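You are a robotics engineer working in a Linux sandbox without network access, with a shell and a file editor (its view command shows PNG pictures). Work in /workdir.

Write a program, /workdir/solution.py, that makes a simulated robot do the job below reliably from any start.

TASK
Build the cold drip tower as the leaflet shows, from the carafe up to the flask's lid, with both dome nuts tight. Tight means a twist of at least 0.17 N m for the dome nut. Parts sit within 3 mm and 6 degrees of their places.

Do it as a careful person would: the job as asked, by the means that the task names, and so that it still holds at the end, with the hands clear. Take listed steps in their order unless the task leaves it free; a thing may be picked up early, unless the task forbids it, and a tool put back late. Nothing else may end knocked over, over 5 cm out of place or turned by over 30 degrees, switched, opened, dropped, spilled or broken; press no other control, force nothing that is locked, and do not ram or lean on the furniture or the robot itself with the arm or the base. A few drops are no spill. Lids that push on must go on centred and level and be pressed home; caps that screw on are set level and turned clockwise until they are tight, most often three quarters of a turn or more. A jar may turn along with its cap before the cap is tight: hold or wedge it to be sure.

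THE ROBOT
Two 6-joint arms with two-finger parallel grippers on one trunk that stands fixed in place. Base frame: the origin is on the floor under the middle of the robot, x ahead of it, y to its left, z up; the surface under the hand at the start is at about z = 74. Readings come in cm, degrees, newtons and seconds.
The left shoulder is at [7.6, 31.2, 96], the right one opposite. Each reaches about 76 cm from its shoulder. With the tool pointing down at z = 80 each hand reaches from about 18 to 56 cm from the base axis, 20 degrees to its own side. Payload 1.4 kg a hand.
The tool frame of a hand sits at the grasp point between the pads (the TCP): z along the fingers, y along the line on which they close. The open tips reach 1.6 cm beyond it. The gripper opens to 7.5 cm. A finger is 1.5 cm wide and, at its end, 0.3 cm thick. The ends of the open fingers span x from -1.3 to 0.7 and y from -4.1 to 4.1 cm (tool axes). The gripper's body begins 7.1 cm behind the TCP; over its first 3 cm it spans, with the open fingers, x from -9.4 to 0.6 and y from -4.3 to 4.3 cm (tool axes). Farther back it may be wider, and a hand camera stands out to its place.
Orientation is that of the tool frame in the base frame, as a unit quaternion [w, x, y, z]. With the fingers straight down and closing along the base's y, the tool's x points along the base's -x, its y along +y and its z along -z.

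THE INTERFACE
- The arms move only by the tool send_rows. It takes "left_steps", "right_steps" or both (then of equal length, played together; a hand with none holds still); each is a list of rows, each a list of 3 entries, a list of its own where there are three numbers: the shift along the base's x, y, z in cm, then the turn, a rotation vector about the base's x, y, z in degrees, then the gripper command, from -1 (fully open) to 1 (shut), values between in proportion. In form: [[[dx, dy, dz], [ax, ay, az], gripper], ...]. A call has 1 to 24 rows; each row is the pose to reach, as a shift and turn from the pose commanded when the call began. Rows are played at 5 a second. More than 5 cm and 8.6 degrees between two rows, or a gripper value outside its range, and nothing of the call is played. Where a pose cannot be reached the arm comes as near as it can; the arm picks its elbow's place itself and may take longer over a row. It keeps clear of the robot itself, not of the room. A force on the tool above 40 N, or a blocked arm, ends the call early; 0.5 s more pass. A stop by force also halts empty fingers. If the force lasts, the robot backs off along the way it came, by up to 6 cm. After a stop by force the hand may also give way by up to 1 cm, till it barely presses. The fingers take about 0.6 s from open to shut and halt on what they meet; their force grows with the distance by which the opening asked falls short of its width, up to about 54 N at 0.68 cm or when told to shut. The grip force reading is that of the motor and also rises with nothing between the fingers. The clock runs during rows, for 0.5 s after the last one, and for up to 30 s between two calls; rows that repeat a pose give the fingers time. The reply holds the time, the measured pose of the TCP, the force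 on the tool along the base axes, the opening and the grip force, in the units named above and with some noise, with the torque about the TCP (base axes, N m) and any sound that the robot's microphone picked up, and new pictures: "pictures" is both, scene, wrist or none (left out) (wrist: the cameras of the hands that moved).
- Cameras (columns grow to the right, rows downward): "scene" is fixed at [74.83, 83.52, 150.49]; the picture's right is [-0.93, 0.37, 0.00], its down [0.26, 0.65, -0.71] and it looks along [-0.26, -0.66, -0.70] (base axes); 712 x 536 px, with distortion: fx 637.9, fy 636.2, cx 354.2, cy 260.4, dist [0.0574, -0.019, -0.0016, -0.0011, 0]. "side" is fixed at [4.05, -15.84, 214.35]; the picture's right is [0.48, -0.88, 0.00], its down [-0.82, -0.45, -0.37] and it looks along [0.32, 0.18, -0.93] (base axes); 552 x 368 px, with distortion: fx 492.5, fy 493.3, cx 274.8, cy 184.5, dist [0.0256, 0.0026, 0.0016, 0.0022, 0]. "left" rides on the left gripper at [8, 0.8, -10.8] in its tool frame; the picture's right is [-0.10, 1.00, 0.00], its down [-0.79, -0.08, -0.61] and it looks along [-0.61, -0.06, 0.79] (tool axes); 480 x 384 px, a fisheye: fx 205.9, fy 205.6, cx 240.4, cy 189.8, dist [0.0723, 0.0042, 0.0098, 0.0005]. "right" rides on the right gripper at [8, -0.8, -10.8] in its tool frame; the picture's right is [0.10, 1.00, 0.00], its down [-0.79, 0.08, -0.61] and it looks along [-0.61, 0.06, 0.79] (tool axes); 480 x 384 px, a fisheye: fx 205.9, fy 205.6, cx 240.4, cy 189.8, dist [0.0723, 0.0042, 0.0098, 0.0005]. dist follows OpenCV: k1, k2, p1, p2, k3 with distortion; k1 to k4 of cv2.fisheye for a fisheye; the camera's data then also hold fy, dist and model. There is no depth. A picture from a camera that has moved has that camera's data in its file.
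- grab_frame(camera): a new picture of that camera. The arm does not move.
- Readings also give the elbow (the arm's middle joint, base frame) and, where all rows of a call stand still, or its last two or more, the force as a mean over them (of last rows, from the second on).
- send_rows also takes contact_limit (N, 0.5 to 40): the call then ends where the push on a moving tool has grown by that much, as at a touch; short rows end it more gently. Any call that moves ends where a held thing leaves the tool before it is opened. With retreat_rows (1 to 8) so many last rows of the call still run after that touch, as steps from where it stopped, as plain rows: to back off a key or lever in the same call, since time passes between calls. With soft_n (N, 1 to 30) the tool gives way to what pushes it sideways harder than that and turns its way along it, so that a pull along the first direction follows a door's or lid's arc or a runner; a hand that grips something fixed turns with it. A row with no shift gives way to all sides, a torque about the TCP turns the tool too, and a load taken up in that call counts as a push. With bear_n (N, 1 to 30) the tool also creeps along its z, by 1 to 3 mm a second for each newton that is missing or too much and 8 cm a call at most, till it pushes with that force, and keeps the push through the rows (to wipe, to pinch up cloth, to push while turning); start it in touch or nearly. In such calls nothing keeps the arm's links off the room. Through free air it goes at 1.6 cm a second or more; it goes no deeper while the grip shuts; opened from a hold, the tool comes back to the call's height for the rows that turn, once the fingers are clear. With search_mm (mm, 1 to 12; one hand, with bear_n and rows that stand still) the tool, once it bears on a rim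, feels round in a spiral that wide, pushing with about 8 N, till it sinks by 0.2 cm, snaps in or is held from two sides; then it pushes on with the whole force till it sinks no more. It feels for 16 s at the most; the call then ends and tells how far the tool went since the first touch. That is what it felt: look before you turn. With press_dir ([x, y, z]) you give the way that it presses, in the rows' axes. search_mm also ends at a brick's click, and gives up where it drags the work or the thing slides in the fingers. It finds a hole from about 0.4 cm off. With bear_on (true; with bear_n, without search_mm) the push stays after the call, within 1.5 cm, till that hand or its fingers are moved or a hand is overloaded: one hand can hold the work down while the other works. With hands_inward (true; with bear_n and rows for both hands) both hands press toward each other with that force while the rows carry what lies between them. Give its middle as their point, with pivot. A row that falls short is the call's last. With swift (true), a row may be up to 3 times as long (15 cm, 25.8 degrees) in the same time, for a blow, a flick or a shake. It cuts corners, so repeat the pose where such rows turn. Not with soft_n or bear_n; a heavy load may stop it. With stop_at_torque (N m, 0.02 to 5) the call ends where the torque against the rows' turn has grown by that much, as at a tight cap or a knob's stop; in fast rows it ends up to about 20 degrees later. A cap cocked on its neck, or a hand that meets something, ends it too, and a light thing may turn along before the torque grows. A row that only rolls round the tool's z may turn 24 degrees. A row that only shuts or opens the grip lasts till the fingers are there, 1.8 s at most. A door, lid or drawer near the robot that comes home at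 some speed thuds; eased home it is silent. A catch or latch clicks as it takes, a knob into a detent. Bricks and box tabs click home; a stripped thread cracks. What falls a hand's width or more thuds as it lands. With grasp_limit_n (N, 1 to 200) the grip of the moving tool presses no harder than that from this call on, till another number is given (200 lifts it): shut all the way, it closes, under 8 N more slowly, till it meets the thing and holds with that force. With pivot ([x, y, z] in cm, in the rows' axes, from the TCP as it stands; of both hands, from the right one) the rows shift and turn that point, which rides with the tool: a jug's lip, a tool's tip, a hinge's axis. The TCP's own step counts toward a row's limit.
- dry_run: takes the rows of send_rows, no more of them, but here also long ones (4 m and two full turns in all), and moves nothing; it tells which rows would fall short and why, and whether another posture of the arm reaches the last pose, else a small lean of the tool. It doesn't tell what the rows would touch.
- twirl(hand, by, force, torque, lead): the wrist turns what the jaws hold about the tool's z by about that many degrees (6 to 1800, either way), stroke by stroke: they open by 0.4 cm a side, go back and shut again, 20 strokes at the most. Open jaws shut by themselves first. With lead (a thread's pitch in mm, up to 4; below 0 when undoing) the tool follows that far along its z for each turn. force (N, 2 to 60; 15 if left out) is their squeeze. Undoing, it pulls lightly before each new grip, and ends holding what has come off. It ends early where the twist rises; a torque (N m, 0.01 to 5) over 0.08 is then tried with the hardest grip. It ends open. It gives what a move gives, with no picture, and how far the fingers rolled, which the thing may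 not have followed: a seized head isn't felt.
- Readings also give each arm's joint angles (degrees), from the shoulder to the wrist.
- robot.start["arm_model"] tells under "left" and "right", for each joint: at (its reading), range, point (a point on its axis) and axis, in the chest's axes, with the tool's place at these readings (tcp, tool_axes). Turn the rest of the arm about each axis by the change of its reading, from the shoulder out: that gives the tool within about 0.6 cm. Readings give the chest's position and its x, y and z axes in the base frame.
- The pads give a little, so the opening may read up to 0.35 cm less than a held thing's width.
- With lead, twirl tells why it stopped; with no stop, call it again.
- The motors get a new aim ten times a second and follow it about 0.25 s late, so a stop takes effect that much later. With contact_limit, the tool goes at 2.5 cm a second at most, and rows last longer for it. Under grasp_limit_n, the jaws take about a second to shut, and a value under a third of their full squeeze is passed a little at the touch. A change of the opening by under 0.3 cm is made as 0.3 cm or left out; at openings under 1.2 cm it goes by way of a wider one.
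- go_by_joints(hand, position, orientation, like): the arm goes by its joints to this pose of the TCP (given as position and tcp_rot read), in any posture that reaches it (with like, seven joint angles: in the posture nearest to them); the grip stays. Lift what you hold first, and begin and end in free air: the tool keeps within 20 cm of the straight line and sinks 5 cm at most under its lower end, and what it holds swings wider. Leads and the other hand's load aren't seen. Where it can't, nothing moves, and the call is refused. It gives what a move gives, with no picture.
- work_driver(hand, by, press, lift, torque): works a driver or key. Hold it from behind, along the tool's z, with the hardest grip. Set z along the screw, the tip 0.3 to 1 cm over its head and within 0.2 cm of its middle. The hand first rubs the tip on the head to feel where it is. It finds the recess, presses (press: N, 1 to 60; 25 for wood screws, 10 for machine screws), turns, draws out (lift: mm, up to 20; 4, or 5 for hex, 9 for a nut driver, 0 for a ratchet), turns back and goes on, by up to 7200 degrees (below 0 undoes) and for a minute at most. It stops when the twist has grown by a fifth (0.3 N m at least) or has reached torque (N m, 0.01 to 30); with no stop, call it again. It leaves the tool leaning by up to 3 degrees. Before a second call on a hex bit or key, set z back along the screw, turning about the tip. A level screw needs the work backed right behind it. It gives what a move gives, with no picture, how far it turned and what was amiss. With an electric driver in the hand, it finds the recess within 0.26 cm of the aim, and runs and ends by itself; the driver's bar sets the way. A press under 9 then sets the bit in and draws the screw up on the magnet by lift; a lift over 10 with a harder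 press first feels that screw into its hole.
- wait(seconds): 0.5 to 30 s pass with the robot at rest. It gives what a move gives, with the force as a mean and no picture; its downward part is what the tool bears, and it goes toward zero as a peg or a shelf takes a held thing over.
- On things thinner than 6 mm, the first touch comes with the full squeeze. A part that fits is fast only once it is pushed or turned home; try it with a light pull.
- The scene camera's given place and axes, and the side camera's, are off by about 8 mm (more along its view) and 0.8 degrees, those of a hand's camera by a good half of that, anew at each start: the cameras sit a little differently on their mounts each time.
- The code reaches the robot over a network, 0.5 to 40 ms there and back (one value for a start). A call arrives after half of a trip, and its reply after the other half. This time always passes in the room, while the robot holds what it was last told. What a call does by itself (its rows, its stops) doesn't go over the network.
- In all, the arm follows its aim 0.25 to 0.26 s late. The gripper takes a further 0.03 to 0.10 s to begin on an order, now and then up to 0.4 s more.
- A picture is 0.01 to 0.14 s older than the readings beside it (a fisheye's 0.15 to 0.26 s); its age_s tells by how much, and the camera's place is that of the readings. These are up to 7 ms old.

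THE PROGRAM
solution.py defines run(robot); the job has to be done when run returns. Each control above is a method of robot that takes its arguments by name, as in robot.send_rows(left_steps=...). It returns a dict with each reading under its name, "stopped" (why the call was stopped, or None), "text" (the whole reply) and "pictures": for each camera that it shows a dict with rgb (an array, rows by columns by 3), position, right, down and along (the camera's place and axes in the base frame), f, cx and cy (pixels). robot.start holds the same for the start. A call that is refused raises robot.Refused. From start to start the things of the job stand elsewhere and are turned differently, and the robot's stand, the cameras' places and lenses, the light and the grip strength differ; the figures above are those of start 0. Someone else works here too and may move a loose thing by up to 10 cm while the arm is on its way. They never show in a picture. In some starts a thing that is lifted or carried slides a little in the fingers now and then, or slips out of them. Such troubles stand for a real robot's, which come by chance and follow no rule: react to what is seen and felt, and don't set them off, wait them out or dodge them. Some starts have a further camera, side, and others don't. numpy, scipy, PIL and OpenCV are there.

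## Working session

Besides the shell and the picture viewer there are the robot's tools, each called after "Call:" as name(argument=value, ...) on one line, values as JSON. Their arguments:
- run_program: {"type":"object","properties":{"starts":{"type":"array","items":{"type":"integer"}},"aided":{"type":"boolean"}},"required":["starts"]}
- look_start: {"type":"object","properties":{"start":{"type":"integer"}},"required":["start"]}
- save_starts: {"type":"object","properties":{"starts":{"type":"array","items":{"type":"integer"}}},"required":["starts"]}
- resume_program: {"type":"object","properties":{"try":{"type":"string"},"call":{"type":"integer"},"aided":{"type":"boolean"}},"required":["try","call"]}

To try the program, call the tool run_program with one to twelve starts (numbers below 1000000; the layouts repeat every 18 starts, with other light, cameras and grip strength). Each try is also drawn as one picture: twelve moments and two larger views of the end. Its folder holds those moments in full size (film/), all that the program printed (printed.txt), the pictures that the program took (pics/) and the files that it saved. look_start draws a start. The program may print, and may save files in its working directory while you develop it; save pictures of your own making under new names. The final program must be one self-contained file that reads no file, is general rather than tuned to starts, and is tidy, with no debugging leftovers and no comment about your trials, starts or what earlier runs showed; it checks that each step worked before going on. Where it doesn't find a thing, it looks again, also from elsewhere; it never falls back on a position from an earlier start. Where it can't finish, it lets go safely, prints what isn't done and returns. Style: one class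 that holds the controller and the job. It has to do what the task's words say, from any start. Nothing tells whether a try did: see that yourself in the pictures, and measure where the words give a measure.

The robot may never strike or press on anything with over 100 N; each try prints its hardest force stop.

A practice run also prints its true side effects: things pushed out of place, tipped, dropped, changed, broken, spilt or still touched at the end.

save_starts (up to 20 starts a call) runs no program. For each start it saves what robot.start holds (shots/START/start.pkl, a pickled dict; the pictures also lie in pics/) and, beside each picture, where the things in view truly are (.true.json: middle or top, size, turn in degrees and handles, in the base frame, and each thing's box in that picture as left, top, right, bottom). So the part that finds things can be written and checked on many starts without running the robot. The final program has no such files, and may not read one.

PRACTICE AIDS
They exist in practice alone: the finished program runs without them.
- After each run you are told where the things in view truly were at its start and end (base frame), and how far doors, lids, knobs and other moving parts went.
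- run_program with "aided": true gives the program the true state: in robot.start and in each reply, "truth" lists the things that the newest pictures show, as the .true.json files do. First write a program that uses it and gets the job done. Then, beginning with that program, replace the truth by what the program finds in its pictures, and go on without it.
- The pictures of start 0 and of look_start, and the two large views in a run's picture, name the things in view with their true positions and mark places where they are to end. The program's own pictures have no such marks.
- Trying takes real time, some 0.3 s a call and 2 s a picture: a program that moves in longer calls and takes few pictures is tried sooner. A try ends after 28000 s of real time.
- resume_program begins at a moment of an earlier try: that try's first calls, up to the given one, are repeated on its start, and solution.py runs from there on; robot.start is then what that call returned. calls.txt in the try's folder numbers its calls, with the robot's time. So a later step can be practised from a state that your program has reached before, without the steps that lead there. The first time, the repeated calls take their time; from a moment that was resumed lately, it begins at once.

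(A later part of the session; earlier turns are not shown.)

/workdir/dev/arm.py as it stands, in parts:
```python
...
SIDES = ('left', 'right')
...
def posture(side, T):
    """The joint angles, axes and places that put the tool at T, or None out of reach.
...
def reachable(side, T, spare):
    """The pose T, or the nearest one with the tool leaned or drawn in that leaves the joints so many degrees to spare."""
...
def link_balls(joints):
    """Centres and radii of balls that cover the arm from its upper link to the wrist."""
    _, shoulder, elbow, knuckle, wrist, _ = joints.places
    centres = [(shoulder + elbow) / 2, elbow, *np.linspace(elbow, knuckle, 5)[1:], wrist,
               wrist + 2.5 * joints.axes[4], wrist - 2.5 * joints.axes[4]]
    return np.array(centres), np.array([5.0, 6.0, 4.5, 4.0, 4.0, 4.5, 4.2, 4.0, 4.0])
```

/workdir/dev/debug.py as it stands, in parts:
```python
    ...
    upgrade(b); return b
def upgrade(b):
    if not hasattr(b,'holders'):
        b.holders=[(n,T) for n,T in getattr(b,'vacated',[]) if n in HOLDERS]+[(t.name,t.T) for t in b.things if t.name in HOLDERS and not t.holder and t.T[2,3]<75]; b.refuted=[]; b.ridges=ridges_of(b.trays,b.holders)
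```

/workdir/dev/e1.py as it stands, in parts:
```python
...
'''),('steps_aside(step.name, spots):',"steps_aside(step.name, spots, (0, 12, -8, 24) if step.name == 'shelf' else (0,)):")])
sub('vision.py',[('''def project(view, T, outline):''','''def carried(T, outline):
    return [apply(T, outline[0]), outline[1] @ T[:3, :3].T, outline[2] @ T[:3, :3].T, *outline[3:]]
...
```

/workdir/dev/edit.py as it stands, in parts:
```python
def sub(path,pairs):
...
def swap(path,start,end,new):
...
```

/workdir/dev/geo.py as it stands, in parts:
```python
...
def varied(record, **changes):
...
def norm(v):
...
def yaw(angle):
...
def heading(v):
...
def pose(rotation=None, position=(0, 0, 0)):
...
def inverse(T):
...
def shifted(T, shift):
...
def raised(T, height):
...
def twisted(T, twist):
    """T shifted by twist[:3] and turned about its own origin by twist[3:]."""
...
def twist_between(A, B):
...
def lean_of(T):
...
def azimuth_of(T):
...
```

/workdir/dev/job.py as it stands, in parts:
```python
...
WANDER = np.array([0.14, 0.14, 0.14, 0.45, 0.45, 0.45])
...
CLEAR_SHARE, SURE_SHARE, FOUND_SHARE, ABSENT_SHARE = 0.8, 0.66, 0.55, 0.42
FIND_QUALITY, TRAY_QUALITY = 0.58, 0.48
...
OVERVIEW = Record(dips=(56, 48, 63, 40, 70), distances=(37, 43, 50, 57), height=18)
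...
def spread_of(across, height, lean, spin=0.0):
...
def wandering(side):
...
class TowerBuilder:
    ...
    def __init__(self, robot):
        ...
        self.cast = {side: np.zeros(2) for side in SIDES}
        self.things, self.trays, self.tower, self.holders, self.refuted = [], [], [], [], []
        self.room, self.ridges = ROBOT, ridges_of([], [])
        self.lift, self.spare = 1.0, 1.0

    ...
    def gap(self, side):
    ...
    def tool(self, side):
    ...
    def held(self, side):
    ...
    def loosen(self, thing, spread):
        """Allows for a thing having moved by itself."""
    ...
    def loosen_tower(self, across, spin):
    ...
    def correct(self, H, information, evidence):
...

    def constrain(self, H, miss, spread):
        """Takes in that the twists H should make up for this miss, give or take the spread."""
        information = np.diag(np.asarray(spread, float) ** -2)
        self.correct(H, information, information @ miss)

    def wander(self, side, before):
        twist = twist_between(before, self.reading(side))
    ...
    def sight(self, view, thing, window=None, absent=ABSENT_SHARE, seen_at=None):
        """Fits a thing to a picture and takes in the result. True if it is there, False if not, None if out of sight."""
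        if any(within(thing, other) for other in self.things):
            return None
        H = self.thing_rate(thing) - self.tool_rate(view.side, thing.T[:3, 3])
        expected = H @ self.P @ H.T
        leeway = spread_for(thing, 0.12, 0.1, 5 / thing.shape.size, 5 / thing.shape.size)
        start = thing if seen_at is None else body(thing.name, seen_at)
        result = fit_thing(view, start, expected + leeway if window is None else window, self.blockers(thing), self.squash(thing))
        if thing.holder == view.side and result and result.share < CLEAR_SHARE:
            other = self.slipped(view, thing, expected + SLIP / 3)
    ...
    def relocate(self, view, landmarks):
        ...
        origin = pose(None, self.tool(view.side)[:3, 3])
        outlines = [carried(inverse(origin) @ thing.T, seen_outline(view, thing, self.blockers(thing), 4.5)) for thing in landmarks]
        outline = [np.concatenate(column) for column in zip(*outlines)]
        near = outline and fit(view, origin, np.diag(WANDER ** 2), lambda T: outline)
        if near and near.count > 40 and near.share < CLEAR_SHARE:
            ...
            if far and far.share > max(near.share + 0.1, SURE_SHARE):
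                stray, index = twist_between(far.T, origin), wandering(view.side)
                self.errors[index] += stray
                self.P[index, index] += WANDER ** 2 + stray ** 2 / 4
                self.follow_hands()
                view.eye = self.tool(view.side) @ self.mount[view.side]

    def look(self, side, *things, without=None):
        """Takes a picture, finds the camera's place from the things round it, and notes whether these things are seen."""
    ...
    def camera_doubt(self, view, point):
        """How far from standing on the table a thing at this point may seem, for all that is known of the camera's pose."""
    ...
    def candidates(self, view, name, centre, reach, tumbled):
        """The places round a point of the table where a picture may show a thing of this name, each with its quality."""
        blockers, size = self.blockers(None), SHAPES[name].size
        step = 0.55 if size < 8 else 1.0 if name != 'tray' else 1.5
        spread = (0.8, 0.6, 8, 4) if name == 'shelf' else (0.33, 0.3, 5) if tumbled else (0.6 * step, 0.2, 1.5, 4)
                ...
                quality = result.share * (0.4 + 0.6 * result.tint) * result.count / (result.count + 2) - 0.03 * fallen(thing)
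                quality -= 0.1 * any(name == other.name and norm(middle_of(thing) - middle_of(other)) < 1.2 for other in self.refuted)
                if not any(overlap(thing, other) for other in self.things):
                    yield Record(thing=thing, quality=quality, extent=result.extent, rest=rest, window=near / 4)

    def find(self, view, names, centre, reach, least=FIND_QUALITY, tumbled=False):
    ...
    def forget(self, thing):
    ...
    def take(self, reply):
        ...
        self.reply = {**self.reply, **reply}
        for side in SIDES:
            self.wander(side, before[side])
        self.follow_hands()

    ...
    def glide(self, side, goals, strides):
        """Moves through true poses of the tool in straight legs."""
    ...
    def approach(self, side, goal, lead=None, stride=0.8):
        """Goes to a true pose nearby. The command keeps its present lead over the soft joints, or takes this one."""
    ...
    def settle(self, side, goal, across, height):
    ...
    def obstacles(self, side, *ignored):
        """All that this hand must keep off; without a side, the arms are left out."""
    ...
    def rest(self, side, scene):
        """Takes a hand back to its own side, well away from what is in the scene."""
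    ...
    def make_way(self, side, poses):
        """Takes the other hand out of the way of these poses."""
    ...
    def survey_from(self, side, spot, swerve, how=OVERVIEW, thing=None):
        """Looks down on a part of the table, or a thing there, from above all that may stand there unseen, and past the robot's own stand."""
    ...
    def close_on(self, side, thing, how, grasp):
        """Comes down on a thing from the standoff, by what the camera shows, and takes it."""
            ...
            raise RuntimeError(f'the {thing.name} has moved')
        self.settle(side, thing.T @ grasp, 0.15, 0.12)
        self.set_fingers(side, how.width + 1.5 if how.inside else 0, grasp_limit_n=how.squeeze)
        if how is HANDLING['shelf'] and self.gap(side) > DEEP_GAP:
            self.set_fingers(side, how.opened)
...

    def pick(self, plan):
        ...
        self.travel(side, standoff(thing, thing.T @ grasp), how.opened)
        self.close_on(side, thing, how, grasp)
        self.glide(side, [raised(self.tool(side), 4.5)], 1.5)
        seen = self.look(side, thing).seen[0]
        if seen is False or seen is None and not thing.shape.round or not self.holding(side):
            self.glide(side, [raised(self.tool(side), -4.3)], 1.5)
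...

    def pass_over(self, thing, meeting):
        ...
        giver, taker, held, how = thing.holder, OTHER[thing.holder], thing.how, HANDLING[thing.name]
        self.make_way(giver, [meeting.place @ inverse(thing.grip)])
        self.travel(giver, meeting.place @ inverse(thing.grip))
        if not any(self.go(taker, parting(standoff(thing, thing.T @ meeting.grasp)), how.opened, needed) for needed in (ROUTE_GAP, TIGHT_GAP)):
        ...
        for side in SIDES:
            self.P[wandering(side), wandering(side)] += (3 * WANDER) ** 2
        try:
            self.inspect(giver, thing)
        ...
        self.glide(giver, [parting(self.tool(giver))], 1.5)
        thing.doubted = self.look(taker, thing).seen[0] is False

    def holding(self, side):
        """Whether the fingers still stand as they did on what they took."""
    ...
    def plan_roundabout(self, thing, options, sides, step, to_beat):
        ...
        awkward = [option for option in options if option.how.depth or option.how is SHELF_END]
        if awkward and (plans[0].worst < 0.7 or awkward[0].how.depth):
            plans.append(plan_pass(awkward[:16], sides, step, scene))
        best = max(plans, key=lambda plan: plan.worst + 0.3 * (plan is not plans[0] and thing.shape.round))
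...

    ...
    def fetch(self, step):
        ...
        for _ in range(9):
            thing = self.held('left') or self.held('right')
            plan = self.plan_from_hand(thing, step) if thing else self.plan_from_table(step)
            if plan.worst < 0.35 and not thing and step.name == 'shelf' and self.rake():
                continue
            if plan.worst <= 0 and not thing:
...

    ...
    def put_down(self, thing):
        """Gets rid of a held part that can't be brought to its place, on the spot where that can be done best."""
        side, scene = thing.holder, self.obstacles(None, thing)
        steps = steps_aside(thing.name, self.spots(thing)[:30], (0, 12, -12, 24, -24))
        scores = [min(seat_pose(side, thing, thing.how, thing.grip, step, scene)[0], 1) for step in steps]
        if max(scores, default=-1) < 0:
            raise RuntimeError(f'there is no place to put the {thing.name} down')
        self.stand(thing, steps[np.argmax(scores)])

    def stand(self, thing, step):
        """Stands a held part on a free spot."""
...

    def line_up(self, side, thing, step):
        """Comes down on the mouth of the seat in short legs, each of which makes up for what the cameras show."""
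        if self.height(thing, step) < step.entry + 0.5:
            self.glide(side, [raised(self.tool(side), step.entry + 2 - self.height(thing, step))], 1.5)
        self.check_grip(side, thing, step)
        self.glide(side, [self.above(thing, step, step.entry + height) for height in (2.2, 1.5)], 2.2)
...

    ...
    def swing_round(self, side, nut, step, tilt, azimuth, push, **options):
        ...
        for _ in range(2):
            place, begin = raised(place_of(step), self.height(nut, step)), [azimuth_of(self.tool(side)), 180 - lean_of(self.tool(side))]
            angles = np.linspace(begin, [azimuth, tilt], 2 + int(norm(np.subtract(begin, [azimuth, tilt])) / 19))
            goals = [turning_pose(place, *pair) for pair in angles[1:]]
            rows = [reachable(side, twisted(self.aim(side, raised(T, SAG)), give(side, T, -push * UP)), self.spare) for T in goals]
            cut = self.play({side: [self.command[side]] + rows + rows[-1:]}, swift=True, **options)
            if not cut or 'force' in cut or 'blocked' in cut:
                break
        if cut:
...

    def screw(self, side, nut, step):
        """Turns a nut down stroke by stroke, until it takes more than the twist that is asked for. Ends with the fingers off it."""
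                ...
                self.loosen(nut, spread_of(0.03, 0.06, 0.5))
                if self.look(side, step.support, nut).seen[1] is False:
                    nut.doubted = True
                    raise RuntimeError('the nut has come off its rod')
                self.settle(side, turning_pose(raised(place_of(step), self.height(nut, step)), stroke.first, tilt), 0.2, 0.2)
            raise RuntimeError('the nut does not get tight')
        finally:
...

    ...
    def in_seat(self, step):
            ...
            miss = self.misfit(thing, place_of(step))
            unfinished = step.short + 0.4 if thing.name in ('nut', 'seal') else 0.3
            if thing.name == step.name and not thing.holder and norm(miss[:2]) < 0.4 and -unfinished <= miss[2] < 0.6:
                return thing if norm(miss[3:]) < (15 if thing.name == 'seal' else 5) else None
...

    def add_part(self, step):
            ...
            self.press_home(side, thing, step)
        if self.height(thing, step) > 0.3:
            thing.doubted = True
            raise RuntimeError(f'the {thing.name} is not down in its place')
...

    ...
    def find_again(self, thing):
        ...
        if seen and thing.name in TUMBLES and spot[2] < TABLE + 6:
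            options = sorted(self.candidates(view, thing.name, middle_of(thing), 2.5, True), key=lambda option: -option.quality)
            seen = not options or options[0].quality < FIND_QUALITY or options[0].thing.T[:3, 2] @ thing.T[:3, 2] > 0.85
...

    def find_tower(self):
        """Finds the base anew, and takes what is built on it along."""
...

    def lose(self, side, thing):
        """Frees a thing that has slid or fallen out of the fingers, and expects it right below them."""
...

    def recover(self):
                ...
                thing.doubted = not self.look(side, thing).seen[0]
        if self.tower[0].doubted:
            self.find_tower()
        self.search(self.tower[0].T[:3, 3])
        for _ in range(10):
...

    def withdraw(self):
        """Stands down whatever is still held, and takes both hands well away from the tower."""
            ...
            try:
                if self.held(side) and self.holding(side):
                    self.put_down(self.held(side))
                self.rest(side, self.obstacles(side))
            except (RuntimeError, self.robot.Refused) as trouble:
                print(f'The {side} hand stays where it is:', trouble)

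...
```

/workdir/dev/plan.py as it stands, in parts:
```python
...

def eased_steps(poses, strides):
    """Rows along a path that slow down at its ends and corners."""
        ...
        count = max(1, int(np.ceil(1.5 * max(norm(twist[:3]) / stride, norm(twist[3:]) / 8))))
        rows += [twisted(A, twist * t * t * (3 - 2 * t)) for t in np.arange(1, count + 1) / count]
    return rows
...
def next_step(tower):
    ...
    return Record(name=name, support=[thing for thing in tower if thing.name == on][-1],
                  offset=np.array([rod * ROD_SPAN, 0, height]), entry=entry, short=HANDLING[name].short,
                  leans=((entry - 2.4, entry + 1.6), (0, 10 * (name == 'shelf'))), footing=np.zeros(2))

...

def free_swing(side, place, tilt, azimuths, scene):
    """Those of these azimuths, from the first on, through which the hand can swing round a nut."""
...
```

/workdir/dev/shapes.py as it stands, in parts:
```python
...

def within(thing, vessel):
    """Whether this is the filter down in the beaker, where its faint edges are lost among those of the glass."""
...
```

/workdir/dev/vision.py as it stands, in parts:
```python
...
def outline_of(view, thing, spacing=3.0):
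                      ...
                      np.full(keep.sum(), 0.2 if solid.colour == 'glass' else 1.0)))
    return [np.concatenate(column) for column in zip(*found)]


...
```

```bash
cd /workdir/dev; cat > e2.py <<'E'
from edit import *
sub('arm.py',[('''    """Centres and radii of balls that cover the arm from its upper link to the wrist."""
    _, shoulder, elbow, knuckle, wrist, _ = joints.places
    centres = [(shoulder + elbow) / 2, elbow, *np.linspace(elbow, knuckle, 5)[1:], wrist,
               wrist + 2.5 * joints.axes[4], wrist - 2.5 * joints.axes[4]]
    return np.array(centres), np.array([5.0, 6.0, 4.5, 4.0, 4.0, 4.5, 4.2, 4.0, 4.0])''',
'''    """Centres and radii of balls that cover the arm from its upper link to the wrist and the motor that stands out from it."""
    _, shoulder, elbow, knuckle, wrist, _ = joints.places
    centres = [(shoulder + elbow) / 2, elbow, *np.linspace(elbow, knuckle, 5)[1:], *(wrist + np.outer((-2, 1, 4, 7), joints.axes[4])),
               0.7 * wrist + 0.3 * knuckle + 5.5 * joints.axes[4]]
    return np.array(centres), np.array([5.0, 6.0, 4.5, 4.0, 4.0, 4.5, 4.0, 4.2, 3.7, 3.7, 3.2])''')])
sub('plan.py',[('''def eased_steps(poses, strides):''','''def easing(count):
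    """How much of a move is done after each of so many rows, if it starts and ends gently."""
    t = np.arange(1, count + 1) / count
    return t * t * (3 - 2 * t)


def eased_steps(poses, strides):'''),
('''[twisted(A, twist * t * t * (3 - 2 * t)) for t in np.arange(1, count + 1) / count]''','''[twisted(A, twist * share) for share in easing(count)]'''),
('''def free_swing(''','''def swing_poses(side, place, begin, end):
    """The poses by which a hand swings round a nut from one (azimuth, tilt) to another, paced by its fastest joint."""
    way = np.linspace(begin, end, 25)
    joints = [posture(side, reachable(side, turning_pose(place, *pair), 1)) for pair in way]
    paces = [np.abs(b.angles - a.angles).max() if a and b else 0 for a, b in zip(joints, joints[1:])]
    travel = np.cumsum([0, *np.maximum(paces, norm(way[1] - way[0]) + 1e-6)])
    marks = travel[-1] * easing(1 + int(travel[-1] / 13))
    return [turning_pose(place, *(np.interp(mark, travel, column) for column in way.T)) for mark in marks]


def free_swing(''')])
sub('job.py',[
('''        self.things, self.trays, self.tower, self.holders, self.refuted = [], [], [], [], []
''','''        self.things, self.trays, self.tower, self.holders, self.refuted, self.touched = [], [], [], [], [], set()
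'''),
('''    def constrain(self, H, miss, spread):
        """Takes in that the twists H should make up for this miss, give or take the spread."""
        information = np.diag(np.asarray(spread, float) ** -2)
        self.correct(H, information, information @ miss)

''','''    def loosen_arm(self, side, spread):
        self.P[wandering(side), wandering(side)] += spread ** 2

'''),
('''                return None
            self.loosen(thing, 4 * leeway)
''','''                return None
            if among(thing, self.tower[:1]):
                self.loosen_tower(0.2, 1)
                self.loosen_arm(view.side, WANDER)
            else:
                self.loosen(thing, 4 * leeway)
'''),
('''                stray, index = twist_between(far.T, origin), wandering(view.side)
                self.errors[index] += stray
                self.P[index, index] += WANDER ** 2 + stray ** 2 / 4
''','''                stray = twist_between(far.T, origin)
                self.errors[wandering(view.side)] += stray
                self.loosen_arm(view.side, np.hypot(WANDER, stray / 2))
'''),
('''            self.P[wandering(side), wandering(side)] += (3 * WANDER) ** 2
''','''            self.loosen_arm(side, 3 * WANDER)
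'''),
('''        """The places round a point of the table where a picture may show a thing of this name, each with its quality."""
        blockers, size = self.blockers(None), SHAPES[name].size
''','''        """The places round a point of the table where a picture may show a thing of this name, the best first.

        A part that no hand has touched counts as upright unless a fallen one fits the place far better."""
        blockers, size, options = self.blockers(None), SHAPES[name].size, []
'''),
('''                quality -= 0.1 * any(name == other.name and norm(middle_of(thing) - middle_of(other)) < 1.2 for other in self.refuted)
                if not any(overlap(thing, other) for other in self.things):
                    yield Record(thing=thing, quality=quality, extent=result.extent, rest=rest, window=near / 4)
''','''                quality -= 0.008 * tumbled * max(abs(lean_of(thing.T) - lean_of(rest)) - 8, 0)
                quality -= 0.1 * any(name == other.name and alike(thing, other) for other in self.refuted)
                if not any(overlap(thing, other) for other in self.things):
                    options.append(Record(thing=thing, quality=quality, extent=result.extent, rest=rest, window=near / 4))
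        upright = [a for a in options if not fallen(a.thing) and name not in self.touched and a.quality > FIND_QUALITY]
        options = [b for b in options if not (fallen(b.thing) and any(overlap(a.thing, b.thing) and a.quality > b.quality - 0.15 for a in upright))]
        return sorted(options, key=lambda option: -option.quality)
'''),
('''sorted(self.candidates(view, thing.name, middle_of(thing), 2.5, True), key=lambda option: -option.quality)''','''self.candidates(view, thing.name, middle_of(thing), 2.5, True)'''),
('''        self.settle(side, thing.T @ grasp, 0.15, 0.12)
''','''        self.settle(side, thing.T @ grasp, 0.15, 0.12)
        self.touched.add(thing.name)
'''),
('''        self.close_on(side, thing, how, grasp)
        self.glide(side, [raised(self.tool(side), 4.5)], 1.5)
''','''        self.close_on(side, thing, how, grasp)
        thing.lay, thing.passes = thing.T, 0
        self.glide(side, [raised(self.tool(side), 4.5)], 1.5)
'''),
('''        self.make_way(giver, [meeting.place @ inverse(thing.grip)])
''','''        thing.passes += 1
        self.make_way(giver, [meeting.place @ inverse(thing.grip)])
'''),
('''        thing.doubted = self.look(taker, thing).seen[0] is False
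''','''        thing.doubted, thing.passes = self.look(taker, thing).seen[0] is False, 0
'''),
('''        if awkward and (plans[0].worst < 0.7 or awkward[0].how.depth):
''','''        if awkward and (plans[0].worst < 0.7 or awkward[0].how.depth) and not (thing.holder and thing.passes > 1):
'''),
('''            thing = self.held('left') or self.held('right')
            plan =''','''            thing = self.held('left') or self.held('right')
            if thing:
                self.draw_out(thing, step)
            plan ='''),
('''        """Gets rid of a held part that can't be brought to its place, on the spot where that can be done best."""
''','''        """Gets rid of a held part that can't be brought to its place: upright on the handiest spot, or else as and where it lay."""
'''),
('''        if max(scores, default=-1) < 0:
            raise RuntimeError(f'there is no place to put the {thing.name} down')
        self.stand(thing, steps[np.argmax(scores)])
''','''        if max(scores, default=-1) >= 0:
            return self.stand(thing, steps[np.argmax(scores)])
        self.make_way(side, [thing.lay @ inverse(thing.grip)])
        self.travel(side, raised(thing.lay @ inverse(thing.grip), 4.5))
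        self.look(side, thing)
        self.approach(side, thing.lay @ inverse(thing.grip), stride=0.6)
        self.let_go(side, thing)
        self.forget(thing)
        self.refuted.append(thing)
        raise RuntimeError(f'the {thing.name} has to be taken in another way')
'''),
('''    def line_up(self, side, thing, step):
        """Comes down on the mouth of the seat in short legs, each of which makes up for what the cameras show."""
        if self.height(thing, step) < step.entry + 0.5:
            self.glide(side, [raised(self.tool(side), step.entry + 2 - self.height(thing, step))], 1.5)
''','''    def draw_out(self, thing, step):
        """Lifts a held part straight out of the seat, or off the rods, if it is in or on them."""
        *aside, depth = self.misfit(thing, place_of(step))[:3]
        if norm(aside) < 2 and -1 < -depth < step.entry + 0.5:
            self.glide(thing.holder, [raised(self.tool(thing.holder), step.entry + 2 + depth)], 1.5)

    def line_up(self, side, thing, step):
        """Comes down on the mouth of the seat in short legs, each of which makes up for what the cameras show."""
        self.draw_out(thing, step)
'''),
('''            place, begin = raised(place_of(step), self.height(nut, step)), [azimuth_of(self.tool(side)), 180 - lean_of(self.tool(side))]
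            angles = np.linspace(begin, [azimuth, tilt], 2 + int(norm(np.subtract(begin, [azimuth, tilt])) / 19))
            goals = [turning_pose(place, *pair) for pair in angles[1:]]
''','''            begin = azimuth_of(self.tool(side)), 180 - lean_of(self.tool(side))
            goals = swing_poses(side, raised(place_of(step), self.height(nut, step)), begin, (azimuth, tilt))
'''),
('''            if not cut or 'force' in cut or 'blocked' in cut:
''','''            if push and self.gap(side) < nut.how.width - 0.7:
                raise RuntimeError('the fingers have slid off the nut')
            if not cut or 'force' in cut or 'blocked' in cut:
'''),
('''                if self.look(side, step.support, nut).seen[1] is False:
                    nut.doubted = True
                    raise RuntimeError('the nut has come off its rod')
                self.settle(side, turning_pose(raised(place_of(step), self.height(nut, step)), stroke.first, tilt), 0.2, 0.2)
''','''                self.centre_on(side, nut, step, stroke)
'''),
('''    def screw(self, side, nut, step):''','''    def centre_on(self, side, nut, step, stroke):
        """Sets the open fingers round a nut for a stroke; after a large correction it looks once more."""
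        for _ in range(3):
            if self.look(side, step.support, nut).seen[1] is False:
                nut.doubted = True
                raise RuntimeError('the nut has come off its rod')
            goal = turning_pose(raised(place_of(step), self.height(nut, step)), stroke.first, stroke.tilt)
            miss = norm(goal[:3, 3] - self.tool(side)[:3, 3])
            self.settle(side, goal, 0.2, 0.2)
            if miss < 0.6:
                return

    def screw(self, side, nut, step):'''),
('''        self.look(side, step.support, nut)
        self.settle(side, turning_pose(nut.T, stroke.first, stroke.tilt), 0.2, 0.2)
''','''        self.centre_on(side, nut, step, stroke)
'''),
('''            unfinished = step.short + 0.4 if thing.name in ('nut', 'seal') else 0.3
''','''            unfinished = step.short + 0.4 if thing.name in ('nut', 'seal') else step.leeway
'''),
('''        if self.height(thing, step) > 0.3:
''','''        if self.height(thing, step) > step.leeway:
'''),
('''        if self.tower[0].doubted:
            self.find_tower()
''','''        if self.tower[0].doubted:
            self.find_tower()
'''),
('''                if self.held(side) and self.holding(side):
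                    self.put_down(self.held(side))
                self.rest(side, self.obstacles(side))
            except''','''                task(side)
            except'''),
('''        for side in SIDES:
            try:
                task(side)''','''        for task, side in itertools.product((self.free_hand, lambda side: self.rest(side, self.obstacles(side))), SIDES):
            try:
                task(side)'''),
('''                print(f'The {side} hand stays where it is:', trouble)''','''                print(f'Withdrawing the {side} hand:', trouble)'''),
('''    def withdraw(self):''','''    def free_hand(self, side):
        thing = self.held(side)
        if thing and not self.holding(side):
            self.lose(side, thing)
        elif thing:
            self.draw_out(thing, next_step(self.tower))
            self.put_down(thing)

    def withdraw(self):'''),
])
swap('job.py','    def find_tower(self):','    def lose(self','''    def fit_tower(self, view, T, window):
        """Lays the outline of the tower's frame on a picture, beginning with the base at T."""
        parts = [inverse(self.tower[0].T) @ thing.T for thing in self.tower]
        others = [thing for thing in self.blockers(None) if not among(thing, self.tower)]

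        def outline_at(T):
            built = [body(thing.name, T @ part) for thing, part in zip(self.tower, parts)]
            return joined([carried(part, seen_outline(view, thing, others + [other for other in built if other is not thing], 4.5))
                           for thing, part in zip(built, parts) if thing.name in ('base', 'shelf', 'spacer')])

        return fit(view, T, window + self.camera_doubt(view, T[:3, 3]), outline_at)

    def find_tower(self):
        """Finds the base anew, with all that is built on it."""
        base = self.tower[0]
        for swerve, side in itertools.product((0, 30, -30), SIDES):
            view = self.survey_from(side, base.T[:3, 3], swerve, varied(OVERVIEW, height=32))
            if view is None:
                continue
            known, self.things = self.things, [thing for thing in self.things if not among(thing, self.tower)]
            starts, self.things = [option.thing.T for option in self.candidates(view, 'base', base.T[:3, 3], 15, False)[:3]], known
            starts = [twisted(base.T, self.misfit(base, T)) for T in starts]
            starts += [shifted(base.T, [x, y, 0]) for x, y in itertools.product((0, -3, 3), repeat=2)] * (len(self.tower) > 1)
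            fits = [self.fit_tower(view, T, spread_of(1.2, 0.1, 0.3, 9)) for T in starts]
            best = max(filter(None, fits), key=lambda fit: fit.share * fit.tint, default=None)
            best = best and self.fit_tower(view, best.T, spread_of(0.3, 0.1, 0.3, 2))
            if best and best.share > SURE_SHARE:
                motion = pose(yaw(heading(best.T[:3, 0]) - heading(base.T[:3, 0])) @ base.T[:3, :3], [*best.T[:2, 3], base.T[2, 3]]) @ inverse(base.T)
                for thing in self.tower:
                    thing.T, thing.doubted = motion @ thing.T, False
                self.loosen_tower(0.5, 1.5)
                self.sight(view, base)
                return
        raise RuntimeError('cannot find the base')

''')
sub('job.py',[('''        outlines = [carried(inverse(origin) @ thing.T, seen_outline(view, thing, self.blockers(thing), 4.5)) for thing in landmarks]
        outline = [np.concatenate(column) for column in zip(*outlines)]
''','''        outline = joined([carried(inverse(origin) @ thing.T, seen_outline(view, thing, self.blockers(thing), 4.5)) for thing in landmarks])
''')])
sub('vision.py',[('''    return [np.concatenate(column) for column in zip(*found)]
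''','''    return joined(found)


def joined(outlines):
    return [np.concatenate(column) for column in zip(*outlines)]
''')])
sub('shapes.py',[('''def within(thing''','''def alike(a, b):
    """Whether two things stand or lie in about the same place and in the same way."""
    return norm(middle_of(a) - middle_of(b)) < 1.2 and a.T[:3, 2] @ b.T[:3, 2] > 0.7


def within(thing''')])
sub('plan.py',[('''entry=entry, short=HANDLING[name].short,
''','''entry=entry, short=HANDLING[name].short, leeway=0.6 if entry > 10 else 0.3,
''')])
sub('debug.py',[('''def upgrade(b):
''','''def upgrade(b):
    if not hasattr(b,'touched'): b.touched=set()
    for t in b.things:
        if not hasattr(t,'passes'): t.passes=0
''')])
E
python3 e2.py; python3 -c "
from debug import *
for n in range(1,16):
    t=[body('base',np.eye(4))]+[body(l[0],np.eye(4)) for l in LEAFLET[:n-1]]; s=next_step(t); print(s.name,round(s.entry,2),s.leeway,end='; ')
"
```

```text
carafe 0.55 0.3; collar 0.9 0.3; shelf 14.1 0.6; beaker 1.2 0.3; filter 5.5 0.3; dish 0.65 0.3; spacer 12.9 0.6; spacer 12.9 0.6; shelf 2.4 0.3; nut 1.2 0.3; nut 1.2 0.3; valve 2.17 0.3; seal 1.46 0.3; flask 1.9 0.3; lid 0.65 0.3; 
```

```bash
cd /workdir; ls; wc -l dev/geo.py dev/arm.py dev/shapes.py dev/vision.py dev/plan.py dev/job.py dev/debug.py; cat go.sh
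```

```text
dev
go.sh
lg.sh
pics
runs
shots
solution.py
start0
tr.sh
v
   126 dev/geo.py
    98 dev/arm.py
   209 dev/shapes.py
   339 dev/vision.py
   634 dev/plan.py
  1235 dev/job.py
   136 dev/debug.py
  2777 total
#!/bin/bash
# usage: go.sh [state.pkl] ['python action body']
cat > /workdir/solution.py <<EOT
import os; os.environ['OMP_NUM_THREADS']=os.environ['OPENBLAS_NUM_THREADS']='1'
import sys; sys.path.insert(0,'/workdir/dev')
import debug
from debug import *
def action(b):
    ${2:-b.build()}
def run(robot): debug.run(robot,'$1',action)
EOT
```

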